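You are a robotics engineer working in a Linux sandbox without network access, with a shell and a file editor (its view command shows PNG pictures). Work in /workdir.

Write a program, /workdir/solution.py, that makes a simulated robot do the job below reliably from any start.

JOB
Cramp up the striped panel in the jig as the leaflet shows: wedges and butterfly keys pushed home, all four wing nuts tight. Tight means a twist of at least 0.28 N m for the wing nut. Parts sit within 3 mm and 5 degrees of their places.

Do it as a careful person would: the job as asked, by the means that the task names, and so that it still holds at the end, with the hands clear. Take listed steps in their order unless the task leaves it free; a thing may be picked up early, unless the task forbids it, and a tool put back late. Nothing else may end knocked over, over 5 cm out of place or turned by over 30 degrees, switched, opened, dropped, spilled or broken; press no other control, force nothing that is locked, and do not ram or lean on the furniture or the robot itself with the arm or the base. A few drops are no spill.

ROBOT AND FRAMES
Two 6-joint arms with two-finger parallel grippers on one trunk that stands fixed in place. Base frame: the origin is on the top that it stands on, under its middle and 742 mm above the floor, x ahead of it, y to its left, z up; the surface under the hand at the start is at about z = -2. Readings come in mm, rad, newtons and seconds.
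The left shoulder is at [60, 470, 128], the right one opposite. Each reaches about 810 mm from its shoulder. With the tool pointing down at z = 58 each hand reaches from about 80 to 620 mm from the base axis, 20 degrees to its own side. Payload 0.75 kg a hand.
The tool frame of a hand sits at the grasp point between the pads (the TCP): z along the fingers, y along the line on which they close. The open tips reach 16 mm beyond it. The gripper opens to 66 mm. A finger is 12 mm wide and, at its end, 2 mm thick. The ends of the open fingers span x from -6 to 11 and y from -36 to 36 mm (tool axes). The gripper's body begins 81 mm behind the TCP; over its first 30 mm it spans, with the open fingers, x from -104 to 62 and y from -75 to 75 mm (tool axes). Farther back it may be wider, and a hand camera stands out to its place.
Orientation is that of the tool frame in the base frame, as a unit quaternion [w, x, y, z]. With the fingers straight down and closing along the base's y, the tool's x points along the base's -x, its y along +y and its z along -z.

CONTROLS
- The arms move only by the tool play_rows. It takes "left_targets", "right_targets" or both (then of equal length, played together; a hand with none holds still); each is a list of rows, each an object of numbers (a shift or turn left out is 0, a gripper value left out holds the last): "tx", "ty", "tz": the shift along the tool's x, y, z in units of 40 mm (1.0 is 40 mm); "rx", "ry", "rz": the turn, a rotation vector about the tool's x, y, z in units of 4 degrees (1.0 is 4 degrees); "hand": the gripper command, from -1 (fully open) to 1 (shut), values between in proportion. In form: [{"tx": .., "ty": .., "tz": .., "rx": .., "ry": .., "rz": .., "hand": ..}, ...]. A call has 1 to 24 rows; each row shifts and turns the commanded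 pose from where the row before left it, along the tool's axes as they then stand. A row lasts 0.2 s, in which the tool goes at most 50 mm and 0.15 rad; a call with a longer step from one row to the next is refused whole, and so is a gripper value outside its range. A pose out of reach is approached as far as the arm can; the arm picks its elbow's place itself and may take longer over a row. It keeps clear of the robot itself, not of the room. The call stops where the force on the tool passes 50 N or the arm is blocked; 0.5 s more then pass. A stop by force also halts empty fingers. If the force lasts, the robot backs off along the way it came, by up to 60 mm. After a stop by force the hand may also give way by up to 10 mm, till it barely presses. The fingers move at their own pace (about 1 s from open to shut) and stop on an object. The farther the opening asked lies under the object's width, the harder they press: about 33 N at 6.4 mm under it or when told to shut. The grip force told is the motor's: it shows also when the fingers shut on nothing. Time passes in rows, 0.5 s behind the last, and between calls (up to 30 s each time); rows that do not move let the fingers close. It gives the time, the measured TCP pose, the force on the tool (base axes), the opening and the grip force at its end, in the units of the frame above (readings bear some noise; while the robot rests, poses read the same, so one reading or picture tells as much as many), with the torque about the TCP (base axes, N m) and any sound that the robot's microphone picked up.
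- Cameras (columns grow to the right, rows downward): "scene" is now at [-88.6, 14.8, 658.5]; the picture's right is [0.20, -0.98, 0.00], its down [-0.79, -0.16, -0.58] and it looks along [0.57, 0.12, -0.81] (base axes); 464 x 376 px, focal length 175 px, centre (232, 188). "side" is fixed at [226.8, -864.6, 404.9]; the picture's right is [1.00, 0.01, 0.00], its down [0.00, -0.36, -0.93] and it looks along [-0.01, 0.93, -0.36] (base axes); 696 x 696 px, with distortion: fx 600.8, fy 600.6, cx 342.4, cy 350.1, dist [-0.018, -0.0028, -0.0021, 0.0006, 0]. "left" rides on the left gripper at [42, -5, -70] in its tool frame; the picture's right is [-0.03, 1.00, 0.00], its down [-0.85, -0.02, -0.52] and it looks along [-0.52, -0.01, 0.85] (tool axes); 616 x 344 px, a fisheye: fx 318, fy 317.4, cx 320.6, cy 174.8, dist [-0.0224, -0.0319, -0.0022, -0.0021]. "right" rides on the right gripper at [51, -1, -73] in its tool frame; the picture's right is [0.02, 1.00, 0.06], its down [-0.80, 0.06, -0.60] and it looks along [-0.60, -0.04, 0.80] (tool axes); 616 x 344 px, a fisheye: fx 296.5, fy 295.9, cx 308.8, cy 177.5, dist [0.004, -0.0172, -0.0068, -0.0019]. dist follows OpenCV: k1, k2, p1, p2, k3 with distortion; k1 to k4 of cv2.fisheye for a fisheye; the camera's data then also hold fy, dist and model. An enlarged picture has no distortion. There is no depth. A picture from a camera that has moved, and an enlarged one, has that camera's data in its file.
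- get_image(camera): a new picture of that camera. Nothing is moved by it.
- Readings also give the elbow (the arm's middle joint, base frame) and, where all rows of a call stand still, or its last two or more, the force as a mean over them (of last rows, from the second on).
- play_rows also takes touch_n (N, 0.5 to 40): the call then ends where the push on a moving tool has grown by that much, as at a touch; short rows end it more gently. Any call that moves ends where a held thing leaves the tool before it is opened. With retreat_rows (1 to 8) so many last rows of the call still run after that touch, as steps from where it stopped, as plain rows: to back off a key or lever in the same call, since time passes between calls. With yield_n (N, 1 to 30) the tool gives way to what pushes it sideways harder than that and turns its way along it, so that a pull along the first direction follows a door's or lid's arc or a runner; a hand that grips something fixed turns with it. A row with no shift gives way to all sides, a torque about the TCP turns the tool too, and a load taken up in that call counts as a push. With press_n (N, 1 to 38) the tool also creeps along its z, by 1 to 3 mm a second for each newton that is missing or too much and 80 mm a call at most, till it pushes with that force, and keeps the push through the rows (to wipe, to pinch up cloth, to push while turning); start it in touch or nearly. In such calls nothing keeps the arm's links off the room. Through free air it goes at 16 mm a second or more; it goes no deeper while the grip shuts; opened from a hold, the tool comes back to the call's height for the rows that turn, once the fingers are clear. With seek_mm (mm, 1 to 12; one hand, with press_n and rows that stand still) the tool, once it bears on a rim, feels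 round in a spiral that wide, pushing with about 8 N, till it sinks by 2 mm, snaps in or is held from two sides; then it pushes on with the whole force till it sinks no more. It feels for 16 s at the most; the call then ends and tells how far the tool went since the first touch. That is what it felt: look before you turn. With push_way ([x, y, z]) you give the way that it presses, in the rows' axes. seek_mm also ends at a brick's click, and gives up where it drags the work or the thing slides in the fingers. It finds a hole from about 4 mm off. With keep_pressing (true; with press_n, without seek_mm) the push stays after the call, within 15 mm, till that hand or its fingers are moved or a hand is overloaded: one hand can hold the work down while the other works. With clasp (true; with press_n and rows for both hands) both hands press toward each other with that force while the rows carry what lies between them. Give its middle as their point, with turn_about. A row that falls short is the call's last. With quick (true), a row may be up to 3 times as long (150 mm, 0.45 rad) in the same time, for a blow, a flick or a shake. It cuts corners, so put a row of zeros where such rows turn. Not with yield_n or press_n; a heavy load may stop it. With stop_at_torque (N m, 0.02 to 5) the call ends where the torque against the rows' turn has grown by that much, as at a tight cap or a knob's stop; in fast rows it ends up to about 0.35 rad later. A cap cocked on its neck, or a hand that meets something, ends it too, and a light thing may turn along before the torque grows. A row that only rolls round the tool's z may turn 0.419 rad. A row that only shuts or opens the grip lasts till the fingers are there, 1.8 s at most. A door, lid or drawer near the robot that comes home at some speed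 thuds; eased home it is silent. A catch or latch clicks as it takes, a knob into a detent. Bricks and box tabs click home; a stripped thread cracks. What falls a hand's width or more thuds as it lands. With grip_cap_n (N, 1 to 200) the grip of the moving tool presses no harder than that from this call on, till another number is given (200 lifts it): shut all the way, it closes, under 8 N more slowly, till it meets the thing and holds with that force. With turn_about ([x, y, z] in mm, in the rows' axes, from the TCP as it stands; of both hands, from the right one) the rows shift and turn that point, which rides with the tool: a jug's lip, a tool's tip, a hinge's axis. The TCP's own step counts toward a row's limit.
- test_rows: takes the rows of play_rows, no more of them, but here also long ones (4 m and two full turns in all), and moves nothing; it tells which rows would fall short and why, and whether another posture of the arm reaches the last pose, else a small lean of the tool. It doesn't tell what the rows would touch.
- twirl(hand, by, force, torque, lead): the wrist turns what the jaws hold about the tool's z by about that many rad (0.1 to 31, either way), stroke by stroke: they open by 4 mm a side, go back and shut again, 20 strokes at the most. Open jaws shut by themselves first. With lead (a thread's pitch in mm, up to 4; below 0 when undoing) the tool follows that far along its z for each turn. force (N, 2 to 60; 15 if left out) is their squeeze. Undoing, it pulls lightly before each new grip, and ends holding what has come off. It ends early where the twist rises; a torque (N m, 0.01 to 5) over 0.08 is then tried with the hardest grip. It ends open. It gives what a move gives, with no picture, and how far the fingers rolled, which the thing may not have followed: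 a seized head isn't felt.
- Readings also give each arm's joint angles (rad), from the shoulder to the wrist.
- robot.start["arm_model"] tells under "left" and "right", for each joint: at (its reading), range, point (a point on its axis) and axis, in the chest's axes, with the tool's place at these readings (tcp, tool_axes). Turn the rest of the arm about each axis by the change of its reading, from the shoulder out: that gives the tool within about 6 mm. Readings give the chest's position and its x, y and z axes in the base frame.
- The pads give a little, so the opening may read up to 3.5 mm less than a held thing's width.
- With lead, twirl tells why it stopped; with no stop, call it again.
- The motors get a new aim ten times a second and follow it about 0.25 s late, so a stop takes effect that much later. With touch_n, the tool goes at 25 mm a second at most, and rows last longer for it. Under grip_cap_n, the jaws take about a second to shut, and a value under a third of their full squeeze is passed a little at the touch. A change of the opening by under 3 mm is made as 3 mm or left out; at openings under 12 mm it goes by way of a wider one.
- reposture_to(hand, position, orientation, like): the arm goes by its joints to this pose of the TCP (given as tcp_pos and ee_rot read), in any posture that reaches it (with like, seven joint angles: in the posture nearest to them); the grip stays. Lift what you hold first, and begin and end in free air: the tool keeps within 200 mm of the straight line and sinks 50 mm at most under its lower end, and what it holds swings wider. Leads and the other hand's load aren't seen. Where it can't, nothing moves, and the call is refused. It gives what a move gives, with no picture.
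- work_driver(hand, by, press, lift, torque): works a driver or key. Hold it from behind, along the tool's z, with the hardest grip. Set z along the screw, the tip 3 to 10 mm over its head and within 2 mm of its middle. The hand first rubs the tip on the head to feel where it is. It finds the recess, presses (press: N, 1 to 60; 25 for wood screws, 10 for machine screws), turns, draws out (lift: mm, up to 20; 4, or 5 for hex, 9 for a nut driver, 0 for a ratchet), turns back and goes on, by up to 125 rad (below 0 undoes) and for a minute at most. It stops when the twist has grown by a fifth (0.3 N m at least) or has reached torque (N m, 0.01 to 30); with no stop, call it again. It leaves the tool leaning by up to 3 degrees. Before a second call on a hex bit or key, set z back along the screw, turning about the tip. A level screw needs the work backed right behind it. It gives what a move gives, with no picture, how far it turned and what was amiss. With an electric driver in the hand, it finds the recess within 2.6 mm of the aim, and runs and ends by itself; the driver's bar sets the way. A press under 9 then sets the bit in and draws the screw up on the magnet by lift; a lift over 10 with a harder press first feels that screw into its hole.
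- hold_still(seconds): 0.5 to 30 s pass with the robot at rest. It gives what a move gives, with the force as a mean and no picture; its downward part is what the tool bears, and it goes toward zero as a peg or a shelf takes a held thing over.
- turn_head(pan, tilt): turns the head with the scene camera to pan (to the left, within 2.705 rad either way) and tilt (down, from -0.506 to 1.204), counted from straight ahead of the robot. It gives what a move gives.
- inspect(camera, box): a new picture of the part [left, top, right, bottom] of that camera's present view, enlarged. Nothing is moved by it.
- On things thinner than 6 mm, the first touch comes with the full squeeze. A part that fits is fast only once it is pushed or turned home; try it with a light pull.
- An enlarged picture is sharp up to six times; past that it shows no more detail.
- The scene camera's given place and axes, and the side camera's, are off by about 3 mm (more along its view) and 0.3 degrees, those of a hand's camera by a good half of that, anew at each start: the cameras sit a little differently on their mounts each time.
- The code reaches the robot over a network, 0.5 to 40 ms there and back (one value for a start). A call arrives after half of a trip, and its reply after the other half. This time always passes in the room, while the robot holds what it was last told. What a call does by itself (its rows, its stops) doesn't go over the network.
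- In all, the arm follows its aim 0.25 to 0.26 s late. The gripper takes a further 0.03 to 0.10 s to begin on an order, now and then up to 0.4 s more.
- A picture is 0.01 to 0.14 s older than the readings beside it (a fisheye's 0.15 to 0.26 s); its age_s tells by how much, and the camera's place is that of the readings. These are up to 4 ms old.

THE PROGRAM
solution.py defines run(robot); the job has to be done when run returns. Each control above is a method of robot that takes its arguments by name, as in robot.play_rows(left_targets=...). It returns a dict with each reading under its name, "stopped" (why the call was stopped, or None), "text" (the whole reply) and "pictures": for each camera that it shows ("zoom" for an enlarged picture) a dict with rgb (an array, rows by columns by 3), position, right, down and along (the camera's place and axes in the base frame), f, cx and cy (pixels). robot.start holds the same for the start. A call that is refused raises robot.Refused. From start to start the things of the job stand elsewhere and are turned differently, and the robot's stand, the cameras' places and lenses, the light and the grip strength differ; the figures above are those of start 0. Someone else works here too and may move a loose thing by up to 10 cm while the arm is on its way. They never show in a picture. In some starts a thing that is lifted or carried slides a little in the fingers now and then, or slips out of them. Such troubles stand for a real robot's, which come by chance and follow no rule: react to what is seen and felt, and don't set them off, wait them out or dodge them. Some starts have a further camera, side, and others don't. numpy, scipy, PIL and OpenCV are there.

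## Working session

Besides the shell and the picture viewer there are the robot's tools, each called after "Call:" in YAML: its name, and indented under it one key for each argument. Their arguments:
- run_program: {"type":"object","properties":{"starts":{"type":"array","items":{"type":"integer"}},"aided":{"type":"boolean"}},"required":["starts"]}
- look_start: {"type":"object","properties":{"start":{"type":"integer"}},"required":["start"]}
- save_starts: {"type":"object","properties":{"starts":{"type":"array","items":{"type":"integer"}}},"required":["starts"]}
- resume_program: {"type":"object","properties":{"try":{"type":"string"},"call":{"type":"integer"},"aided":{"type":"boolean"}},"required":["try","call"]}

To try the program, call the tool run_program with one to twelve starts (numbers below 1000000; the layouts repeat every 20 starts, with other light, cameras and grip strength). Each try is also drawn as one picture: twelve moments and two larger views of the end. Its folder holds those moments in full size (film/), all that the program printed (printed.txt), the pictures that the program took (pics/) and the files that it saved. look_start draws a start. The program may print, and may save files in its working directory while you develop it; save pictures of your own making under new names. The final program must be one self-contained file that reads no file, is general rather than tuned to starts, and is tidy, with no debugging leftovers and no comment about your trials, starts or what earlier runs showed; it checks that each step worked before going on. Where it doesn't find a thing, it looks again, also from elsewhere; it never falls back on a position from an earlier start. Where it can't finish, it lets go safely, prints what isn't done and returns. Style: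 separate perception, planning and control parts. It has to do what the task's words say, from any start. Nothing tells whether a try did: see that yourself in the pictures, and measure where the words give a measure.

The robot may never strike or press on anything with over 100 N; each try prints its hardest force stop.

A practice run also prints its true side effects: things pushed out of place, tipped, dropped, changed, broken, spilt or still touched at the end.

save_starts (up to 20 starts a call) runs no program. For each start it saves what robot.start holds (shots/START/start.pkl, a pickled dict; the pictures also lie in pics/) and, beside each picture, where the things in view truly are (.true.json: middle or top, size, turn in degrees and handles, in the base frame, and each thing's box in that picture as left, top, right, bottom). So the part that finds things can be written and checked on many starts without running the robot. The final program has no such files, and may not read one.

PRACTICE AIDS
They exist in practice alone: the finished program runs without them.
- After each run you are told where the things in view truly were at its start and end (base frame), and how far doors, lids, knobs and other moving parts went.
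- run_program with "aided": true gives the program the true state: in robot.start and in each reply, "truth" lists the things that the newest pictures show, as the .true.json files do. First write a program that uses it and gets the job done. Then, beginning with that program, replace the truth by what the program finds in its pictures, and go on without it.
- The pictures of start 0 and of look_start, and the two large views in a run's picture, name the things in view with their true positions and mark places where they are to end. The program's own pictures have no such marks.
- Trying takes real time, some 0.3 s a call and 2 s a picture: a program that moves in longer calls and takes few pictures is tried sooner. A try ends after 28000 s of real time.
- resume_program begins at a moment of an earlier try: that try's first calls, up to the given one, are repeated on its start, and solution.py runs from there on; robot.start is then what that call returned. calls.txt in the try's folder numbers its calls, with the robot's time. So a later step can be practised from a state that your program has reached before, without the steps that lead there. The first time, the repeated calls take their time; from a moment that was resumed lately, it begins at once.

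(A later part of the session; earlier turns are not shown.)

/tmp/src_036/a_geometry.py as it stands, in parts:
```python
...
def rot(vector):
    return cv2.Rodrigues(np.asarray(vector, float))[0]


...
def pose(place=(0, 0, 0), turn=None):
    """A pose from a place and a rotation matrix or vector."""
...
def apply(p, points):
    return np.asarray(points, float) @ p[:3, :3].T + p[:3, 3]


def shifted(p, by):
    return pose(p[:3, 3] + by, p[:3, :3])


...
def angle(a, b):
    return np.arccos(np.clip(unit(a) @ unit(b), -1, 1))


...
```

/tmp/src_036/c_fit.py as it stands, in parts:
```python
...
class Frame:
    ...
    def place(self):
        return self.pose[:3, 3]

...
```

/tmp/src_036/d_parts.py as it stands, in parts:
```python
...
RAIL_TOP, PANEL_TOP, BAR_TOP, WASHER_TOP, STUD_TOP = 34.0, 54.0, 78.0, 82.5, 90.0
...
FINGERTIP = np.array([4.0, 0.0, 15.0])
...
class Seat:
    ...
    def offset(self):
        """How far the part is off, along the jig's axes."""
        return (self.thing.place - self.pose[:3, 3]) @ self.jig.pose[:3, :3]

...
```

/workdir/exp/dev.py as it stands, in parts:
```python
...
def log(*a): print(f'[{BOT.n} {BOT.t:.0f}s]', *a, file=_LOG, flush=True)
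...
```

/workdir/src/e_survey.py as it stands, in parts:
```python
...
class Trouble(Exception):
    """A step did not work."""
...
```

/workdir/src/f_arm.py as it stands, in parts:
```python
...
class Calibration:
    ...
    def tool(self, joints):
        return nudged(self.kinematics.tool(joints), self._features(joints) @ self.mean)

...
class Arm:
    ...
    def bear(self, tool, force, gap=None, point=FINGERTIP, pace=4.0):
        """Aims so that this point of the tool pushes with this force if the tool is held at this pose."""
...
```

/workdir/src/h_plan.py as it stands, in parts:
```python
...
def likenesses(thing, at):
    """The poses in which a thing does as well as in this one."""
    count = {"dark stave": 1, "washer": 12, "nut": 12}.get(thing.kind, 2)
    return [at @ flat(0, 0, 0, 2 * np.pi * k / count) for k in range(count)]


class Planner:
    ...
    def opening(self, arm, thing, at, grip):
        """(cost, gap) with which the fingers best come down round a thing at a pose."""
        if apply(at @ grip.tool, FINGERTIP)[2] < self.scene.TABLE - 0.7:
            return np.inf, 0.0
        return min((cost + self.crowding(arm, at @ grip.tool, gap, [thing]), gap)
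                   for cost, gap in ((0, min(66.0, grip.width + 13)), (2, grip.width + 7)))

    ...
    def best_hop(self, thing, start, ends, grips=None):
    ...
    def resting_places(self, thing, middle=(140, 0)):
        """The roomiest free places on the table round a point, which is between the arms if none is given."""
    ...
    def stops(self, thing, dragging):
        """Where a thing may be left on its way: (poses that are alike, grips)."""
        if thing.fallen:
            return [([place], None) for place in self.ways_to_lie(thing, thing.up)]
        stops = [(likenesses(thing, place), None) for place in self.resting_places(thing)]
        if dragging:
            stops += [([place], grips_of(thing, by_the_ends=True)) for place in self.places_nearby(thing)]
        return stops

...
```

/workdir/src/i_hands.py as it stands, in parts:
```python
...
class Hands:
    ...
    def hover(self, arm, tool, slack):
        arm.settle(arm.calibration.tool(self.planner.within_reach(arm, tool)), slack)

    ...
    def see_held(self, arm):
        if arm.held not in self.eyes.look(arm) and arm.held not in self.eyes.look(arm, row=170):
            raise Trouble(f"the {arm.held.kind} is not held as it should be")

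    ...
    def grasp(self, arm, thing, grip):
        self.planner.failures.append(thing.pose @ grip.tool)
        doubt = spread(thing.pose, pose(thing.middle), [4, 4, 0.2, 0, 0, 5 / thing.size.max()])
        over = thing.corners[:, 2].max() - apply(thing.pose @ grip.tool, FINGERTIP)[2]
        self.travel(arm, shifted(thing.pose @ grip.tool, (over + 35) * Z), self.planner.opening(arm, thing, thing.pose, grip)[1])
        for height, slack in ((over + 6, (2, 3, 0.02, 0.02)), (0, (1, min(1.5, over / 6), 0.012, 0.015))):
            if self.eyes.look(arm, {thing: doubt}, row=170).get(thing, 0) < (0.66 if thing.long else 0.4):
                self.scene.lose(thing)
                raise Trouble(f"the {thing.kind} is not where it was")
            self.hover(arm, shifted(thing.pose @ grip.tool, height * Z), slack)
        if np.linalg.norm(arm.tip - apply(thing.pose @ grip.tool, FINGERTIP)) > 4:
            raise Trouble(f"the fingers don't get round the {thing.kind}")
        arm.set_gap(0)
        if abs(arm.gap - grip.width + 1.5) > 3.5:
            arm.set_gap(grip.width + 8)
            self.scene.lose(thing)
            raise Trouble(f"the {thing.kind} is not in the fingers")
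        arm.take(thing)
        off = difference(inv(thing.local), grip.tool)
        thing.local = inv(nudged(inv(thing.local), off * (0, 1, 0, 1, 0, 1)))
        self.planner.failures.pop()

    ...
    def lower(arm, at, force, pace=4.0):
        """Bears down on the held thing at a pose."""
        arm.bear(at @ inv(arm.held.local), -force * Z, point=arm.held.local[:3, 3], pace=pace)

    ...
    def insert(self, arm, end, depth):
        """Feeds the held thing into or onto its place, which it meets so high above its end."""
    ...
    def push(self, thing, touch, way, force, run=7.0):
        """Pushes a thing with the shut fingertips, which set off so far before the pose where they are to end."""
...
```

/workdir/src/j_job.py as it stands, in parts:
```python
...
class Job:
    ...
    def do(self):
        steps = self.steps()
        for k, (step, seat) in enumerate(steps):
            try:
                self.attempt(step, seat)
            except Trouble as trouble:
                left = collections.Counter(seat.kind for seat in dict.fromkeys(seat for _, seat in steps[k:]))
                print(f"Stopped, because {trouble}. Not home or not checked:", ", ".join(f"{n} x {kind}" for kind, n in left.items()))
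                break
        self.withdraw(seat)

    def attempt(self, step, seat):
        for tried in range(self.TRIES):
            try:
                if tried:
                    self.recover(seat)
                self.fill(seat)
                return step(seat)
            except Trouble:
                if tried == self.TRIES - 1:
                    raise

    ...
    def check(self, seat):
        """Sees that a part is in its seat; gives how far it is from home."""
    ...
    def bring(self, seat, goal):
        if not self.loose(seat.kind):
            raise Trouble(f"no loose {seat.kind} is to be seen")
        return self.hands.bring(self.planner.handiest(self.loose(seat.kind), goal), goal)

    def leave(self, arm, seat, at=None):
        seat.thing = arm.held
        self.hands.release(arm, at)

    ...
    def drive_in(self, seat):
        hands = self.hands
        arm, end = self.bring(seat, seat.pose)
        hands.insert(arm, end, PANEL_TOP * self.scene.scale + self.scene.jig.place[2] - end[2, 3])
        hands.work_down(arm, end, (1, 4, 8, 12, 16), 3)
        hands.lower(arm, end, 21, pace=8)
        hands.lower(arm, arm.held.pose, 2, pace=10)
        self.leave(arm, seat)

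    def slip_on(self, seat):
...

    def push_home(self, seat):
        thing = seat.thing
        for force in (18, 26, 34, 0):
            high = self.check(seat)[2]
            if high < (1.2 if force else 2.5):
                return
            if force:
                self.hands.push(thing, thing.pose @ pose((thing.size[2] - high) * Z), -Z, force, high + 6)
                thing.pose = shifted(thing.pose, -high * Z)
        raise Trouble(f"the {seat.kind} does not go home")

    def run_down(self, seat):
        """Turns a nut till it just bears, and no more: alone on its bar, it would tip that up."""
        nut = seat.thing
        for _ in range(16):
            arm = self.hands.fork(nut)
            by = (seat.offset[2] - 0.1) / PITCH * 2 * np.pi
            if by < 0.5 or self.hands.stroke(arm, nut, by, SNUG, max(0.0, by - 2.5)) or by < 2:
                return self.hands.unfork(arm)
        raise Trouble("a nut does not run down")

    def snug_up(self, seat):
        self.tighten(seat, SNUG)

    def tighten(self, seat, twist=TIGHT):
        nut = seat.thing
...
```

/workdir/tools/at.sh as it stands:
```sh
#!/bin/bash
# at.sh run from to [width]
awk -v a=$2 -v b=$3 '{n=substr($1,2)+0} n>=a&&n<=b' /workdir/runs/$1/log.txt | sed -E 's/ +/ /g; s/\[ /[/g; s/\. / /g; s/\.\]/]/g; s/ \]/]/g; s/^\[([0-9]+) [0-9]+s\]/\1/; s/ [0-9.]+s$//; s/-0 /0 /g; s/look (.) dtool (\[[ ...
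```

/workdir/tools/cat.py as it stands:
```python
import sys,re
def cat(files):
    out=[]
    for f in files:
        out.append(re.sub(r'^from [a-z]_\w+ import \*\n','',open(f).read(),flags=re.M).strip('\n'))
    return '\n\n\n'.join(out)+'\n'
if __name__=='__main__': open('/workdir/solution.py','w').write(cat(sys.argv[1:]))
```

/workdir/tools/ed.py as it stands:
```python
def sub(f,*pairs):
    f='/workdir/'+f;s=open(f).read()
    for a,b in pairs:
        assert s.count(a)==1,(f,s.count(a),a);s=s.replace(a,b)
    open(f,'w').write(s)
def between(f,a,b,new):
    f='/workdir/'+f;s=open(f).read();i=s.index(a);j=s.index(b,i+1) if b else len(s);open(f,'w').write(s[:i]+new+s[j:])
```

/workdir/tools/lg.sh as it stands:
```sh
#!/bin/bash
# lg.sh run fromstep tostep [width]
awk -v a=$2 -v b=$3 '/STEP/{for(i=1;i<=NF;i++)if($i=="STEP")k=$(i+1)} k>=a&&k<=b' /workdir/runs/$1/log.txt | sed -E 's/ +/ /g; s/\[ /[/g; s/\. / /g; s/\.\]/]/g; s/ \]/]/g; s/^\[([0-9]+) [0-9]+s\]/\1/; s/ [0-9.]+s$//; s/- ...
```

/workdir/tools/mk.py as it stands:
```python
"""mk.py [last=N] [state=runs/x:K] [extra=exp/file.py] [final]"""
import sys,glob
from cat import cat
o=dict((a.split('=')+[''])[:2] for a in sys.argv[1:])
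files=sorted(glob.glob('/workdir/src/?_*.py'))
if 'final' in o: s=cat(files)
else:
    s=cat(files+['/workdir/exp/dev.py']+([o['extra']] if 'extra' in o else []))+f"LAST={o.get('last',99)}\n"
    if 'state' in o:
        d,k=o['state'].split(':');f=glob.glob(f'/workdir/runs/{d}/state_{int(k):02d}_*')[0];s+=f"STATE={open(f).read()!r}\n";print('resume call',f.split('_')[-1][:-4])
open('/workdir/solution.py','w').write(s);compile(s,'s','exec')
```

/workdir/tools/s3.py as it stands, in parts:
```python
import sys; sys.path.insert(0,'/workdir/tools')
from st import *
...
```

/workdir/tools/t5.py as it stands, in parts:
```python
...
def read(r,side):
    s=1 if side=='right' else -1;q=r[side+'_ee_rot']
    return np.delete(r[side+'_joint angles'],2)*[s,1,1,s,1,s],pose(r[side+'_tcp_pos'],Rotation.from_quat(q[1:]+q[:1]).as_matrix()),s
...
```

View /workdir/view/a.png

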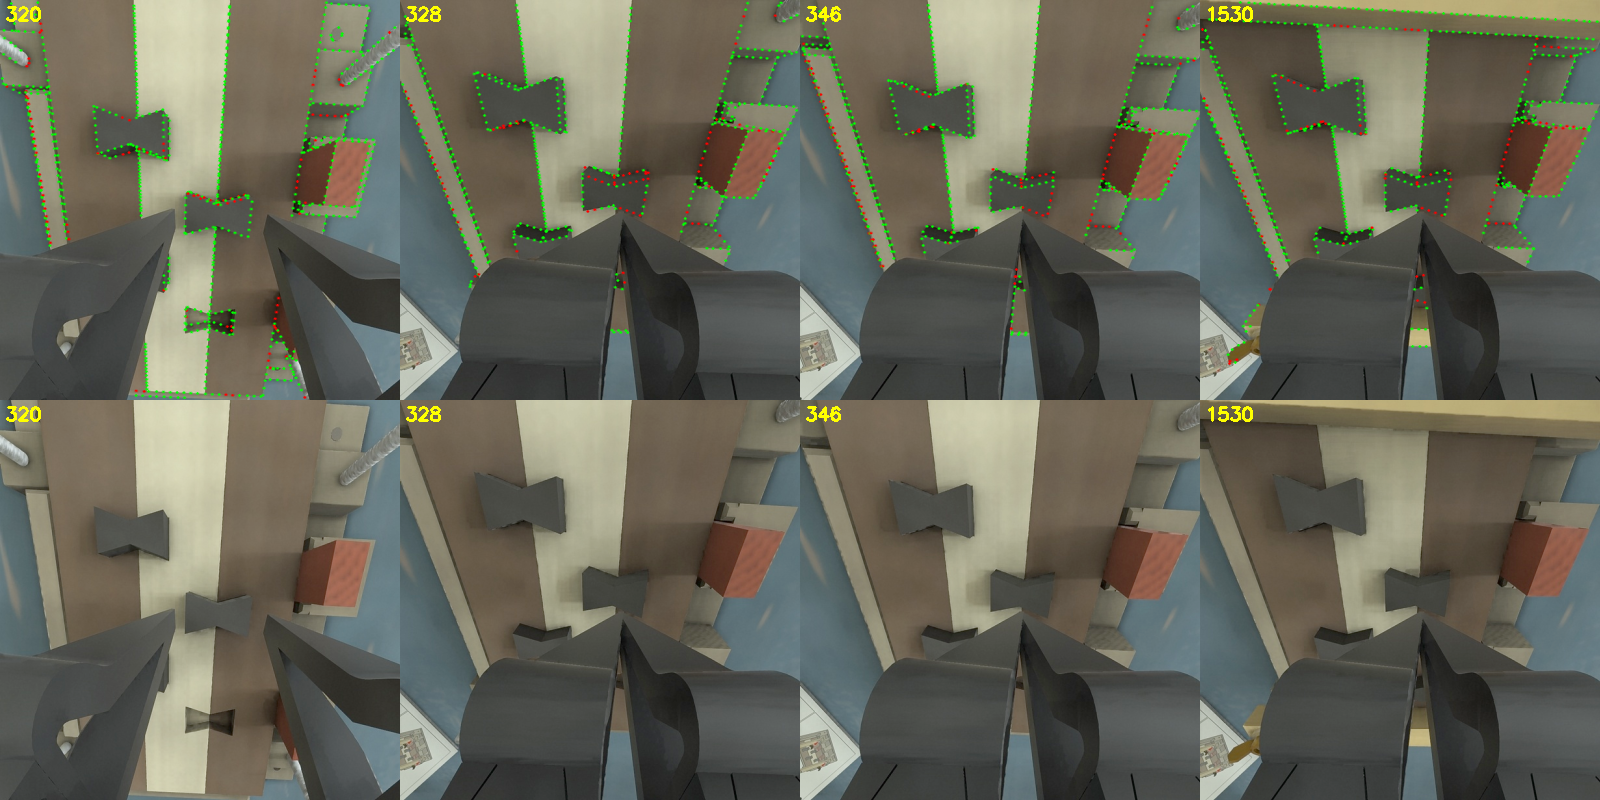

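```bash
cd /workdir && cat > tools/keys.py <<'EOF'
import re,glob,sys
n=0
for f in sorted(sum((glob.glob(f'/workdir/runs/{g}_*/log.txt') for g in sys.argv[1:]),[])):
    for s in re.split(r'STEP ',open(f).read())[1:]:
        k=int(s.split()[0])
        if 8<=k<=11:
            n+=1; c=re.findall(r'CHECK key \[(.*?)\]',s); c=[list(map(float,x.split())) for x in c]
            if c and c[0][2]>1.2: print(f.split('/')[-2][:3],f.split('/')[-2][-3:],k,'feel',len(re.findall(r'bear \[.*? -(?:3\.|3\.5|4\.5|5\.|5\.5|6\.) ?\]',s)),c)
print(n)
EOF
python tools/keys.py 033 035 036 037
cat > exp/k1.py <<'EOF'
def EXTRA():
    seat=JOB.seats[2][2]; th=seat.thing; ax=JOB.scene.jig.pose[:3,:3]
    for f in (10,18):
        off=JOB.check(seat); way=-np.sign(off[0])*ax[:,0]
        JOB.hands.push(th, shifted(seat.pose, 14*Z-(th.size[1]/2+3)*way), way, f)
        high=JOB.check(seat)[2]
        JOB.hands.push(th, th.pose @ pose((th.size[2] - high) * Z), -Z, 26, high + 6)
    JOB.check(seat)
EOF
python tools/mk.py last=0 state=037_start133:11 extra=exp/k1.py
```

```text
033 110 8 feel 3 [[0.1, 2.1, 2.6], [-0.9, 0.3, 0.9]]
033 110 11 feel 10 [[0.1, 1.7, 3.2], [0.2, 2.0, 2.7], [0.1, 1.8, 2.5], [0.1, 2.0, 3.0], [-0.6, 0.9, 2.2], [0.4, 0.3, -0.0]]
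035 119 10 feel 3 [[0.5, -0.6, 1.3], [0.2, -0.4, 0.9]]
036 120 8 feel 6 [[-0.4, 0.2, 8.6], [1.7, -0.8, 3.6], [0.2, -0.7, -0.3], [0.1, -0.4, -1.0]]
037 133 10 feel 6 [[0.0, -0.1, 8.1], [2.4, 0.2, 3.0], [2.2, 0.0, 2.4], [2.1, -0.0, 1.5]]
037 134 8 feel 4 [[0.2, -0.5, 1.3], [-0.3, -0.1, 0.3]]
152
resume call 346
```

Call:
resume_program:
  try: "037_start133"
  call: 346

```text
start 133: the program ran to its end; ended at 538 s after 17 calls; force stops 0; side effects: none; picture: runs/038_start133/film.png
truly, at the start (base frame, mm): dark stave middle [229.0, 492.0, 9.0], turned -72.0 degrees; light stave middle [461.0, 422.0, 9.0], turned -111.0 degrees; dark stave middle [342.0, 461.0, 9.0], turned -93.0 degrees; butterfly key middle [498.0, 325.0, 11.0], turned -86.0 degrees; butterfly key middle [553.0, 374.0, 11.0], turned -84.0 degrees; butterfly key middle [560.0, 439.0, 11.0], turned -74.0 degrees; butterfly key middle [626.0, 461.0, 11.0], turned -80.0 degrees; clamping bar middle [461.0, -108.0, 11.0], turned -9.0 degrees; clamping bar middle [193.0, -148.0, 11.0], turned -9.0 degrees; red wedge middle [471.0, -325.0, 45.0], turned 90.0 degrees; red wedge middle [471.0, -392.0, 45.0], turned 90.0 degrees; thick washer middle [358.0, -325.0, 20.0], turned 80.0 degrees; thick washer middle [357.0, -391.0, 20.0], turned 92.0 degrees; thick washer middle [414.0, -326.0, 20.0], turned 103.0 degrees; thick washer middle [414.0, -391.0, 20.0], turned -102.0 degrees; wing nut middle [261.0, -312.0, 19.0], turned 98.0 degrees
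truly, at the end (base frame, mm): dark stave middle [292.0, 102.0, 42.0], turned -96.0 degrees; light stave middle [342.0, 97.0, 42.0], turned -96.0 degrees; dark stave middle [393.0, 91.0, 42.0], turned 84.0 degrees; butterfly key middle [370.0, 115.0, 54.0], turned -96.0 degrees; butterfly key middle [314.0, 78.0, 59.0], turned -96.0 degrees; butterfly key middle [361.0, 31.0, 54.0], turned -96.0 degrees; butterfly key middle [626.0, 461.0, 11.0], turned -80.0 degrees; clamping bar middle [461.0, -108.0, 11.0], turned -9.0 degrees; clamping bar middle [193.0, -148.0, 11.0], turned -9.0 degrees; red wedge middle [266.0, 153.0, 54.0], turned -96.0 degrees; red wedge middle [256.0, 60.0, 54.0], turned 84.0 degrees; thick washer middle [358.0, -325.0, 20.0], turned 80.0 degrees; thick washer middle [357.0, -391.0, 20.0], turned 92.0 degrees; thick washer middle [414.0, -326.0, 20.0], turned 103.0 degrees; thick washer middle [413.0, -391.0, 20.0], turned -102.0 degrees; wing nut middle [261.0, -312.0, 19.0], turned 98.0 degrees
TROUBLE 360 the key is not in its place
FAIL 360 Trouble('the key is not in its place')
```

```bash
cd /workdir && tools/at.sh 038_start133 346 365 170; python tools/show.py 038_start133 348 355 360 c=3 raw; cp view/a.png view/b1.png; ls runs/038_start133/v; tools/lg.sh 036_start120 8 9 | grep -E "bear|CHECK" | cut -c1-120
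```

```text
346 STEP 0 EXTRA [] real 336
347 l [0 0 0 0 0 -0] jig 0.67/528 key 0.59/76 [-0.3 0 0.8 0.1 0 -0.1] injig [-23.8 -22.7 46.4 0.3 0.8 88.6]
347 CHECK key [2.1 -0.3 2.3] 0.8
347 way l [[343, 72, 100]]
349 l [0 0 0 0 0 -0] jig 0.79/456
351 settle 2 True [0.1 0.2 0.2] [-0.2 -0.2 -0.1] bend 1.16
352 bear [-9.9 1.1 0] off [0 0.9 6.4] [0.6 -0.5 0.1] F [18.7 -5.9 2.2] gap 0.0
353 bear [0 0 0] off [-0.9 -0.9 -0] [-0.1 0.1 0.2] F [-5.6 6.7 -0.6] gap 0.0
355 l [-0.1 0.1 0 0 -0.1 -0] jig 0.78/445 key 0.16/75 [0 0 0 0 0 0] injig [-23.7 -22.5 46.4 0.3 0.8 87.5]
355 way l [[317, 75, 107]]
357 l [-0.2 -0.2 0.2 -0.1 0 -0] jig 0.80/370 key 0.13/80 [0 0 0 0 0 0] injig [-23.7 -22.5 46.4 0.3 0.8 87.5]
357 way l [[318, 76, 120], [312, 72, 120], [312, 72, 107]]
360 l [-0.3 -0.1 -0.1 0 -0.1 -0] jig 0.79/131 key 0.17/84 [0 0 0 0 0 0] injig [-23.7 -22.5 46.4 0.3 0.8 87.5]
360 TROUBLE the key is not in its place
360 Traceback (most recent call last):
361 way l [[320, 445, 290]]
0347.jpg
0349.jpg
0355.jpg
0357.jpg
0360.jpg
338 bear [0 0 -3] off [-1.2 0.4 -0.4] [0.3 0.2 0.1] F [3.5 -5.5 12] gap 36.3
339 bear [0 0 -3.5] off [-1.2 1.2 -0.4] [0.3 0.2 0.1] F [-5.3 5.9 8] gap 36.3
340 bear [0 0 -4] off [-2.4 -0.6 -0.4] [0.2 0.1 0.2] F [0.9 -3.2 9.8] gap 36.3
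342 bear [0 0 -4.5] off [-3 1.7 0.2] [0.7 0.7 0.3] F [2.8 -2.7 15.2] gap 36.3
343 bear [0 0 -5] off [-1.4 1.1 0.3] [0.5 0.3 0.3] F [3.9 -3.4 14.2] gap 36.3
344 bear [0 0 -5.5] off [-3.2 0.9 0.3] [0.5 0.3 0.3] F [-0.8 1.1 12.8] gap 36.3
346 bear [0 0 -6] off [-2.2 2.4 -0.3] [0.6 0.4 -0] F [-10.1 12.4 8.9] gap 36.3
347 bear [0 0 -1] off [0.2 0.1 8.8] [-0.1 -0.3 0.1] F [2.9 -3.2 17.3] gap 36.3
348 bear [0 0 -4] off [0.6 -0.3 8.5] [-0.4 -0.5 0.1] F [1.4 -0.8 18.7] gap 36.3
349 bear [0 0 -8] off [-0.3 0.3 8.5] [-0.5 -0.5 0.1] F [-5.8 7.1 20.2] gap 36.3
350 bear [0 0 -12] off [0.8 0.5 8.6] [-0.5 -0.4 0.1] F [-0.8 3.2 25.5] gap 36.3
351 bear [0 0 -16] off [0.2 -0.4 8.6] [-0.5 -0.4 0.1] F [2.7 -2.1 32.8] gap 36.3
352 bear [0 0 -21] off [-0.2 0.3 8.6] [-0.6 -0.4 0.1] F [-0.2 1.1 34.1] gap 36.3
353 bear [0 0 -2] off [-0.1 -0.2 -0.1] [0.1 -0.1 0] F [-4 5 6.2] gap 36.3
356 CHECK key [-0.4 0.2 8.6] 0.6
361 bear [0 0 -18] off [3.3 0.5 3.9] [-0.8 -0.2 -0.1] F [2.9 -2.9 24.3] gap 0.0
362 bear [0 0 -0] off [2.9 0.4 -1.1] [-0.4 0.1 0.1] F [-3.4 4.7 -1.9] gap 0.0
364 CHECK key [1.7 -0.8 3.6] 0.3
373 CHECK key [0.2 -0.7 -0.3] 0.4
390 CHECK key [0.1 -0.4 -1] 0.5
421 bear [0 0 -3] off [0.8 -1.2 1.5] [0.3 0.4 0.1] F [-4.9 4.6 3.6] gap 36.3
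422 bear [0 0 -3.5] off [2 -1 1.5] [0.3 0.4 0.1] F [2.3 -2.5 4.3] gap 36.3
423 bear [0 0 -4] off [1.8 -3.4 1.5] [0.2 0.6 0] F [7.6 -9.7 8.1] gap 36.3
425 bear [0 0 -4.5] off [1.4 -2.3 1] [0.2 0.6 -0.1] F [7.8 -9.1 8.3] gap 36.3
426 bear [0 0 -5] off [2.7 -1.9 -0.6] [0.2 0.4 -0.2] F [9.1 -12.7 5.4] gap 36.3
427 bear [0 0 -1] off [0.1 -0.4 7.4] [0.4 0.4 0.1] F [-6.4 8.5 5.7] gap 36.3
428 bear [0 0 -4] off [-0.2 0 6.3] [0.3 0.3 0.1] F [-9.1 11.3 8] gap 36.3
429 bear [0 0 -8] off [0.9 -0.4 4.7] [0.2 0.2 0.1] F [-2.9 2.7 11.1] gap 36.3
430 bear [0 0 -12] off [-0.3 -0.7 0.4] [0.1 -0.1 0.2] F [-3.6 3.7 10.8] gap 36.3
431 bear [0 0 -21] off [0.4 -0.1 0.4] [0.1 0 0] F [0.1 -0.7 19.6] gap 36.3
432 bear [0 0 -2] off [-0.1 -0.2 -0.1] [-0.1 0 0] F [1.4 -1.4 6.2] gap 36.3
435 CHECK key [0.3 -0.3 0.4] 0.1
```

```bash
cd /workdir && cat > exp/k1.py <<'EOF'
def EXTRA():
    seat=JOB.seats[2][2]; th=seat.thing; H=JOB.hands
    JOB.check(seat)
    end=min(likenesses(th,seat.pose),key=lambda p:angle(p[:3,0],th.pose[:3,0]))
    _,arm,grip,end=JOB.planner.best_hop(th,th.pose,[end])
    H.grasp(arm,th,grip)
    H.see_held(arm)
    for k,f in enumerate((1,4,8,12,16,21)):
        H.lower(arm,end@pose(0.6*rot(2.4*k*Z)[0]),f); H.see_held(arm)
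    H.lower(arm,arm.held.pose,2,pace=10); JOB.leave(arm,seat)
    JOB.check(seat)
EOF
python tools/mk.py last=0 state=037_start133:11 extra=exp/k1.py
```

```text
resume call 346
```

Call:
resume_program:
  try: "037_start133"
  call: 346

```text
start 133: the program ran to its end; ended at 537 s after 29 calls; force stops 0; side effects: none; picture: runs/039_start133/film.png
truly, at the start (base frame, mm): dark stave middle [229.0, 492.0, 9.0], turned -72.0 degrees; light stave middle [461.0, 422.0, 9.0], turned -111.0 degrees; dark stave middle [342.0, 461.0, 9.0], turned -93.0 degrees; butterfly key middle [498.0, 325.0, 11.0], turned -86.0 degrees; butterfly key middle [553.0, 374.0, 11.0], turned -84.0 degrees; butterfly key middle [560.0, 439.0, 11.0], turned -74.0 degrees; butterfly key middle [626.0, 461.0, 11.0], turned -80.0 degrees; clamping bar middle [461.0, -108.0, 11.0], turned -9.0 degrees; clamping bar middle [193.0, -148.0, 11.0], turned -9.0 degrees; red wedge middle [471.0, -325.0, 45.0], turned 90.0 degrees; red wedge middle [471.0, -392.0, 45.0], turned 90.0 degrees; thick washer middle [358.0, -325.0, 20.0], turned 80.0 degrees; thick washer middle [357.0, -391.0, 20.0], turned 92.0 degrees; thick washer middle [414.0, -326.0, 20.0], turned 103.0 degrees; thick washer middle [414.0, -391.0, 20.0], turned -102.0 degrees; wing nut middle [261.0, -312.0, 19.0], turned 98.0 degrees
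truly, at the end (base frame, mm): dark stave middle [292.0, 102.0, 42.0], turned -96.0 degrees; light stave middle [342.0, 97.0, 42.0], turned -96.0 degrees; dark stave middle [393.0, 91.0, 42.0], turned 84.0 degrees; butterfly key middle [370.0, 115.0, 54.0], turned -96.0 degrees; butterfly key middle [315.0, 78.0, 54.0], turned -96.0 degrees; butterfly key middle [361.0, 31.0, 54.0], turned -96.0 degrees; butterfly key middle [626.0, 461.0, 11.0], turned -80.0 degrees; clamping bar middle [461.0, -108.0, 11.0], turned -9.0 degrees; clamping bar middle [193.0, -148.0, 11.0], turned -9.0 degrees; red wedge middle [266.0, 153.0, 53.0], turned -96.0 degrees; red wedge middle [256.0, 60.0, 54.0], turned 84.0 degrees; thick washer middle [358.0, -325.0, 20.0], turned 80.0 degrees; thick washer middle [357.0, -391.0, 20.0], turned 92.0 degrees; thick washer middle [414.0, -326.0, 20.0], turned 103.0 degrees; thick washer middle [413.0, -391.0, 20.0], turned -102.0 degrees; wing nut middle [261.0, -312.0, 19.0], turned 98.0 degrees
DONE 375 57
```

```bash
cd /workdir && tools/at.sh 039_start133 346 385 170
```

```text
346 STEP 0 EXTRA [] real 1
347 l [0 0 0.1 0 0 0] jig 0.60/531 key 0.60/71 [-0.2 0.1 0.5 0.1 0 -0.1] injig [-23.8 -22.6 46 0.3 0.8 88.6]
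347 CHECK key [2 -0.2 2] 0.8
347 way l [[317, 75, 117]]
349 l [0 -0.1 0 0 0 0] jig 0.68/419 key 0.62/77 [0.1 -0.1 0 0 0 -0.2] injig [-23.7 -22.5 46 0.3 0.8 88.4]
350 settle 1 True [0 -1.3 1.1] [-0.1 0.2 0.1] bend 1.22
351 l [0 -0.2 0.1 0 0 -0] jig 0.82/223 key 0.53/95 [0.1 -0.1 0 0 0 -1] injig [-23.7 -22.4 46 0.3 0.8 87.4]
355 settle 4 True [-0.3 0.6 -0.3] [0 -0.1 -0.2] bend 1.26
356 gap 0 -> 37.3 32.3 N
357 l [-0.1 0.1 0.1 0 0 0] jig 0.83/115 held 0.55/107 [-0.2 -0.2 1.1 1.4 -0.5 -0.5] injig [-24.2 -22.5 47.1 2 1.6 87.2]
358 bear [0 0 -1] off [1.8 -1 3.7] [0.5 0.4 0.3] F [6.4 -8.7 3.7] gap 37.0
359 l [0 0 0.1 0 0 -0] jig 0.88/126 held 0.57/104 [0 0.4 0.2 0.9 0.5 -1.4] injig [-24.3 -22.7 47.9 -0.3 1 88.3]
360 bear [0 0 -4] off [1.2 0.5 3.8] [0.2 0.4 0.5] F [0.3 2.8 12.1] gap 37.0
361 l [-0.2 -0.1 -0.1 0 0 0] jig 0.91/122 held 0.59/103 [-0.5 0.3 -0.3 0.9 1.2 -0.4] injig [-24.6 -22.5 47.7 -0.6 1.7 89]
362 bear [0 0 -8] off [2 0.3 2.4] [0.3 0.5 0.2] F [0 1.4 11.5] gap 37.0
363 l [0.1 -0.1 -0.1 0 0 -0] jig 0.89/119 held 0.75/109 [-0.2 1.1 0 1.1 1 0.7] injig [-25.4 -22.3 46.5 -0.5 1.8 90.5]
364 bear [0 0 -12] off [-0.9 0 -0.4] [-0.1 0.3 -0.5] F [0 0.9 14.7] gap 36.3
365 l [-0.1 0.1 0.1 0 0 -0] jig 0.88/94 held 0.70/100 [-0.1 -0.6 0.9 -0.5 0.9 0.6] injig [-25.9 -22.2 44.5 -1.3 0.6 91.1]
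366 bear [0 0 -16] off [0.4 0.5 0.3] [-0.2 -0.1 -0.3] F [-4.2 8 17.5] gap 36.3
367 l [-0.1 0 -0.1 0 0 -0] jig 0.88/87 held 0.65/100 [-0.1 0 -0.1 -0.3 0.1 -0.1] injig [-25.7 -22.3 44.3 0 -0.1 90.2]
368 bear [0 0 -21] off [0.4 -0.5 0.2] [0.1 0.1 -0.1] F [0.9 -3.5 26.2] gap 36.3
369 l [0 -0.1 0.1 0 0 -0] jig 0.91/87 held 0.73/103 [0 0.1 0.1 -0.1 0 0.1] injig [-25.7 -22.3 44.2 -0.2 -0.1 90.2]
370 bear [0 0 -2] off [0 -0.1 0] [0 0.1 -0.1] F [-3.7 5.3 3.1] gap 36.3
371 gap 43.3 -> 43.2 0.0 N
373 l [-0.3 0 0.1 -0.1 0 0] jig 0.88/306 key 0.89/85 [0.2 0 0 0.1 0 -0.2] injig [-25.8 -22.3 44.2 -0.2 0 90.1]
373 CHECK key [0.1 0.1 0.2] 0.1
374 way l [[320, 445, 290]]
```

```bash
cd /workdir && cat > /tmp/e3.py <<'EOF'
import sys; sys.path.insert(0,'/workdir/tools')
from ed import *
sub('src/j_job.py',
('''        hands = self.hands
        arm, end = self.bring(seat, seat.pose)
        hands.insert(arm, end, PANEL_TOP * self.scene.scale + self.scene.jig.place[2] - end[2, 3])
        hands.work_down''','''        arm, end = self.bring(seat, seat.pose)
        self.hands.insert(arm, end, PANEL_TOP * self.scene.scale + self.scene.jig.place[2] - end[2, 3])
        self.press_in(arm, seat, end)

    def press_in(self, arm, seat, end):
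        hands = self.hands
        hands.work_down'''),
('''            except Trouble as trouble:
                left''','''            except Exception as trouble:
                left'''),
('''            except Trouble:
                if tried ==''','''            except (Trouble, ValueError):
                if tried =='''))
between('src/j_job.py','    def push_home(self','    def run_down(self','''    def push_home(self, seat):
        """Pushes a wedge or key ever harder, and wiggles it in between, till it is down."""
        thing = seat.thing
        for force in (18, None, 26, None, 34):
            high = self.check(seat)[2]
            if high < 1.2 and np.hypot(*seat.offset[:2]) < 1.6:
                return
            if force:
                self.hands.push(thing, thing.pose @ pose((thing.size[2] - high) * Z), -Z, force, high + 6)
                thing.pose = shifted(thing.pose, -0.7 * high * Z)
            else:
                self.wiggle(seat)
        if np.linalg.norm(self.check(seat)) > 2.5:
            raise Trouble(f"the {seat.kind} does not go home")

    def wiggle(self, seat):
        """Grips a part that has caught in its seat and works it toward the middle and down."""
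        thing = seat.thing
        end = min(likenesses(thing, seat.pose), key=lambda end: angle(end[:3, 0], thing.pose[:3, 0]))
        _, arm, grip, _ = self.planner.best_hop(thing, thing.pose, [end])
        if arm:
            self.hands.grasp(arm, thing, grip)
            self.press_in(arm, seat, shifted(end, (end[:3, 3] - thing.place) * (0.4, 0.4, 0)))

''')
sub('src/h_plan.py',
('''        stops = [(likenesses(thing, place), None) for place in self.resting_places(thing)]
''','''        stops = [(likenesses(thing, place)[::6 if thing.kind == "nut" else 1], None) for place in self.resting_places(thing)]
'''),
('''        if apply(at @ grip.tool, FINGERTIP)[2] < self.scene.TABLE - 0.7:''','''        if apply(at @ grip.tool, [FINGERTIP - 5 * X, FINGERTIP + 5 * X])[:, 2].min() < self.scene.TABLE - 0.7:'''))
sub('src/i_hands.py',
('''            self.hover(arm, shifted(thing.pose @ grip.tool, height * Z), slack)
''','''            try:
                self.hover(arm, shifted(thing.pose @ grip.tool, height * Z), slack)
            except Trouble:
                if height:
                    raise
                arm.bear(arm.tool.pose, 0 * Z)
'''))
EOF
python /tmp/e3.py; cat > exp/k1.py <<'EOF'
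def EXTRA(): JOB.attempt(JOB.push_home, JOB.seats[2][2])
EOF
python tools/mk.py last=0 state=037_start133:11 extra=exp/k1.py; for r in runs/037_*; do echo -n "${r: -3} "; grep -o "STEP \(6\|8\|16\|18\|22\|26\|30\|34\|42\) " -b $r/log.txt >/dev/null; grep -E "STEP (6|8|16|18|22|26|30|34|42) " $r/log.txt | sed 's/^\[\([0-9]*\) .*/\1/' | tr '\n' ' '; echo -n " unconverged: "; grep -c "calls False" $r/log.txt; done; grep -h "SEEK" runs/037_*/log.txt | sed 's/  */ /g' | cut -c1-120
```

```text
resume call 346
122 159 209 412 464 566 673 1075 1154 1288  unconverged: 6
123 165 223 397 455 574 674 1123 1230 1365  unconverged: 2
124 161 221 399 457 597 852 1326 1417 1545  unconverged: 6
125 152 214 421 486 627 750 1231 1338 1482  unconverged: 6
126 167 224 383 440 577 735 1062 1171 1306  unconverged: 2
129 151 199 374 442 548 650 1045 1183 1311  unconverged: 2
130 172 234 456 503 619 733 1203 1303 1438  unconverged: 7
131 193 278 478 554 709 854 1248 1332 1470  unconverged: 4
132 160 208 397 464 624 767 1128 1237 1375  unconverged: 6
133 138 222 396 470 618 756 1213 1323 1499  unconverged: 5
134 149 204 399 479 841 1020 1375 1461 1598  unconverged: 5
135 197 250 432 501 615 735 1220 1322 1460  unconverged: 10
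[567 893s] SEEK washer [ 494. -330. 58.] 1 0.76 [ 494.5 -328.2 0.1] [-0. -0. 1.]
[570 897s] SEEK washer [ 495. -328. 58.] 1 0.72 [ 494.5 -328.4 0.1] [ 0. -0. 1.]
[649 1000s] SEEK washer [ 54. -85. 60.] 1 0.72 [ 52.2 -86.7 0.5] [ 0. -0. 1.]
[652 1007s] SEEK washer [ 51. -88. 57.] 1 0.81 [ 51.5 -87.1 0.5] [-0. 0. 1.]
```

Call:
resume_program:
  try: "037_start133"
  call: 346

```text
start 133: the program ran to its end; ended at 534 s after 22 calls; force stops 0; side effects: none; picture: runs/040_start133/film.png
truly, at the start (base frame, mm): dark stave middle [229.0, 492.0, 9.0], turned -72.0 degrees; light stave middle [461.0, 422.0, 9.0], turned -111.0 degrees; dark stave middle [342.0, 461.0, 9.0], turned -93.0 degrees; butterfly key middle [498.0, 325.0, 11.0], turned -86.0 degrees; butterfly key middle [553.0, 374.0, 11.0], turned -84.0 degrees; butterfly key middle [560.0, 439.0, 11.0], turned -74.0 degrees; butterfly key middle [626.0, 461.0, 11.0], turned -80.0 degrees; clamping bar middle [461.0, -108.0, 11.0], turned -9.0 degrees; clamping bar middle [193.0, -148.0, 11.0], turned -9.0 degrees; red wedge middle [471.0, -325.0, 45.0], turned 90.0 degrees; red wedge middle [471.0, -392.0, 45.0], turned 90.0 degrees; thick washer middle [358.0, -325.0, 20.0], turned 80.0 degrees; thick washer middle [357.0, -391.0, 20.0], turned 92.0 degrees; thick washer middle [414.0, -326.0, 20.0], turned 103.0 degrees; thick washer middle [414.0, -391.0, 20.0], turned -102.0 degrees; wing nut middle [261.0, -312.0, 19.0], turned 98.0 degrees
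truly, at the end (base frame, mm): dark stave middle [292.0, 102.0, 42.0], turned -96.0 degrees; light stave middle [342.0, 97.0, 42.0], turned -96.0 degrees; dark stave middle [393.0, 91.0, 42.0], turned 84.0 degrees; butterfly key middle [370.0, 115.0, 54.0], turned -96.0 degrees; butterfly key middle [315.0, 79.0, 55.0], turned -96.0 degrees; butterfly key middle [361.0, 31.0, 54.0], turned -96.0 degrees; butterfly key middle [626.0, 461.0, 11.0], turned -80.0 degrees; clamping bar middle [461.0, -108.0, 11.0], turned -9.0 degrees; clamping bar middle [193.0, -148.0, 11.0], turned -9.0 degrees; red wedge middle [266.0, 153.0, 53.0], turned -96.0 degrees; red wedge middle [256.0, 60.0, 53.0], turned 84.0 degrees; thick washer middle [358.0, -325.0, 20.0], turned 80.0 degrees; thick washer middle [357.0, -391.0, 20.0], turned 92.0 degrees; thick washer middle [414.0, -326.0, 20.0], turned 103.0 degrees; thick washer middle [413.0, -391.0, 20.0], turned -102.0 degrees; wing nut middle [261.0, -312.0, 19.0], turned 98.0 degrees
DONE 368 42
```

```bash
cd /workdir && tools/at.sh 040_start133 346 420 170 | grep -E "CHECK|bear|TROUBLE"
```

```text
347 CHECK key [2 -0.2 2] 0.8
351 bear [0 0 -18] off [-0.4 1.2 1.8] [0.2 0.1 -0.2] F [1.1 -0.6 22.3] gap 0.0
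352 bear [0 0 -0] off [0.2 0.6 -2.4] [0 -0.1 -0.2] F [-6.1 7.4 -1.9] gap 0.0
354 CHECK key [2.2 0 1.2] 0.9
361 bear [0 0 -1] off [1.3 0.1 1.4] [0.4 0.5 0.3] F [6.8 -9.5 1.1] gap 37.0
362 bear [0 0 -21] off [1.1 1.2 -1.7] [0.1 0.1 0.1] F [1.9 -2.3 20.3] gap 36.0
363 bear [0 0 -2] off [-0.1 -0.1 -0] [0 0 -0] F [3.7 -6.1 10] gap 36.0
366 CHECK key [0.2 0.9 0.9] 0.3
```

View /workdir/runs/037_start132/film.png

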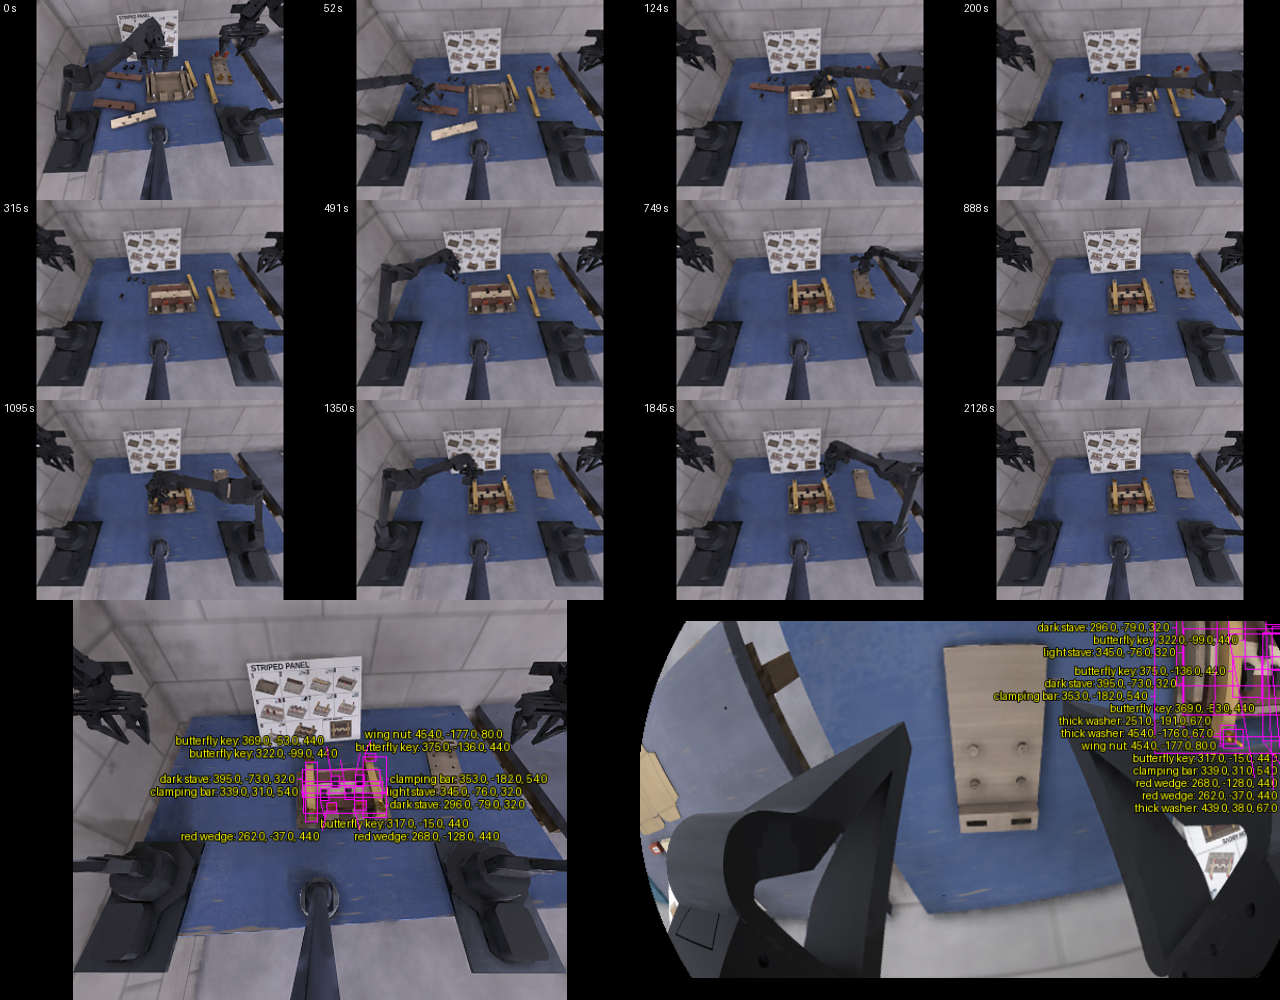

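```bash
cd /workdir && python - <<'EOF'
import sys; sys.path.insert(0,'/workdir/tools')
from ed import *
sub('src/j_job.py',("    def press_in(self, arm, seat, end):","    def press_in(self, arm, seat, end, enough=3):"),("(1, 4, 8, 12, 16), 3)","(1, 4, 8, 12, 16), enough)"),("* (0.4, 0.4, 0)))","* (0.4, 0.4, 0)), -3)"))
EOF
grep -h TEXT runs/037_*/log.txt | sed 's/^\[[^]]*\] //; s/[0-9.]\+/N/g' | cut -c1-170 | sort | uniq -c | sort -rn | head; awk '/STEP 30/{f=1} f&&/STROKE|STEP 3|STEP 4[01]/' runs/037_start135/log.txt | sed 's/  */ /g; s/^\[[^]]*\] //' | cut -c1-230
```

```text
     64 TEXT ['stopped in row N (right hand): the held thing left the tool; the commanded pose is now the measured one'] stopped in row N (right hand): the held thing left the to
     63 TEXT ['stopped in row N (left hand): the held thing left the tool; the commanded pose is now the measured one'] stopped in row N (left hand): the held thing left the tool
STEP 30 snug_up [('nut', array([-106., -112.]))] real 1584
STROKE 6.28 True lean 0 -0.83:-0.09 -0.56:0.17 -0.45:0.13 -0.34:0.19 -0.10:0.15 0.16:0.13 0.40:0.16 0.65:0.20 0.90:0.17 1.14:0.15 1.40:0.14 1.64:0.24 1.76:0.12 2.00:0.19 2.25:0.27 2.37:0.33 2.47:0.37 2.21:0.04 F 8.0 gap 21.8
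STEP 31 snug_up [('nut', array([ 106., -112.]))] real 1620
STROKE 6.28 True lean 0 -1.25:-0.13 -0.97:0.13 -0.86:0.13 -0.76:0.29 -0.65:0.23 -0.53:0.25 -0.43:0.34 -0.32:0.39 -0.57:0.04 F 13.0 gap 22.1
STEP 32 snug_up [('nut', array([-106., 112.]))] real 1651
STROKE 6.28 True lean 0 -1.68:0.07 -1.40:0.12 -1.29:0.17 -1.18:0.19 -0.94:0.17 -0.69:0.17 -0.44:0.20 -0.19:0.16 0.06:0.15 0.31:0.17 0.56:0.15 0.80:0.18 1.05:0.18 1.31:0.16 1.56:0.17 1.80:0.16 2.05:0.32 2.16:0.31 2.28:0.40 2.03:-0.
STEP 33 snug_up [('nut', array([106., 112.]))] real 1692
STROKE 6.28 True lean 18 -0.69:0.10 -0.41:0.04 -0.30:0.16 -0.19:0.13 0.05:0.21 0.30:0.17 0.55:0.23 0.66:0.22 0.76:0.21 1.02:0.22 1.27:0.20 1.51:0.27 1.62:0.32 1.73:0.33 1.84:0.33 1.95:0.39 1.73:0.09 F 17.0 gap 22.1
STEP 34 tighten [('nut', array([106., 112.]))] real 1754
STROKE 6.28 True lean 15 -1.63:-0.10 -1.34:0.05 -1.23:0.17 -1.12:0.32 -1.02:0.32 -0.91:0.39 -0.80:0.46 -0.69:0.49 -0.59:0.55 -0.48:0.68 -0.37:0.68 -0.27:0.81 -0.16:0.92 -0.40:-0.13 F 21.0 gap 24.7
STEP 35 tighten [('nut', array([-106., 112.]))] real 1809
STROKE 6.28 True lean 0 -1.33:0.08 -1.05:0.11 -0.94:0.12 -0.85:0.76 -0.76:1.04 -0.98:0.12 F 11.0 gap 23.7
STEP 36 tighten [('nut', array([ 106., -112.]))] real 1830
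STROKE 6.28 True lean 0 -0.80:0.07 -0.52:0.15 -0.41:0.10 -0.31:0.31 -0.20:0.39 -0.10:0.42 0.01:0.51 0.12:0.59 0.23:0.53 0.34:0.83 0.43:0.94 0.18:-0.03 F 7.0 gap 23.4
STEP 37 tighten [('nut', array([-106., -112.]))] real 1874
STROKE 6.28 True lean 1 -1.12:-0.15 -0.85:0.12 -0.74:0.16 -0.63:0.39 -0.54:0.86 -0.43:1.10 -0.68:0.02 F 5.0 gap 24.2
STEP 38 tighten [('nut', array([106., 112.]))] real 1898
STROKE 6.28 True lean 19 -0.74:-0.01 -0.46:0.13 -0.35:0.26 -0.26:0.74 -0.16:1.00 -0.41:0.03 F 16.0 gap 25.2
STEP 39 tighten [('nut', array([-106., 112.]))] real 1921
STROKE 6.28 True lean 0 -1.26:0.01 -0.98:0.09 -0.87:0.15 -0.77:0.41 -0.68:1.13 -0.93:0.05 F 9.0 gap 24.2
STEP 40 tighten [('nut', array([ 106., -112.]))] real 1947
STROKE 6.28 True lean 0 -0.10:-0.09 0.18:0.07 0.28:0.14 0.38:0.41 0.48:1.02 0.23:-0.05 F 12.0 gap 23.4
STEP 41 tighten [('nut', array([-106., -112.]))] real 1969
STROKE 6.28 True lean 0 -1.00:-0.00 -0.73:0.14 -0.61:0.10 -0.51:0.36 -0.42:0.95 -0.67:-0.03 F 5.0 gap 24.4
```

```bash
cd /workdir && python tools/mk.py && rm -rf /tmp/src_041 && cp -r src /tmp/src_041
```

```text
(no output)
```

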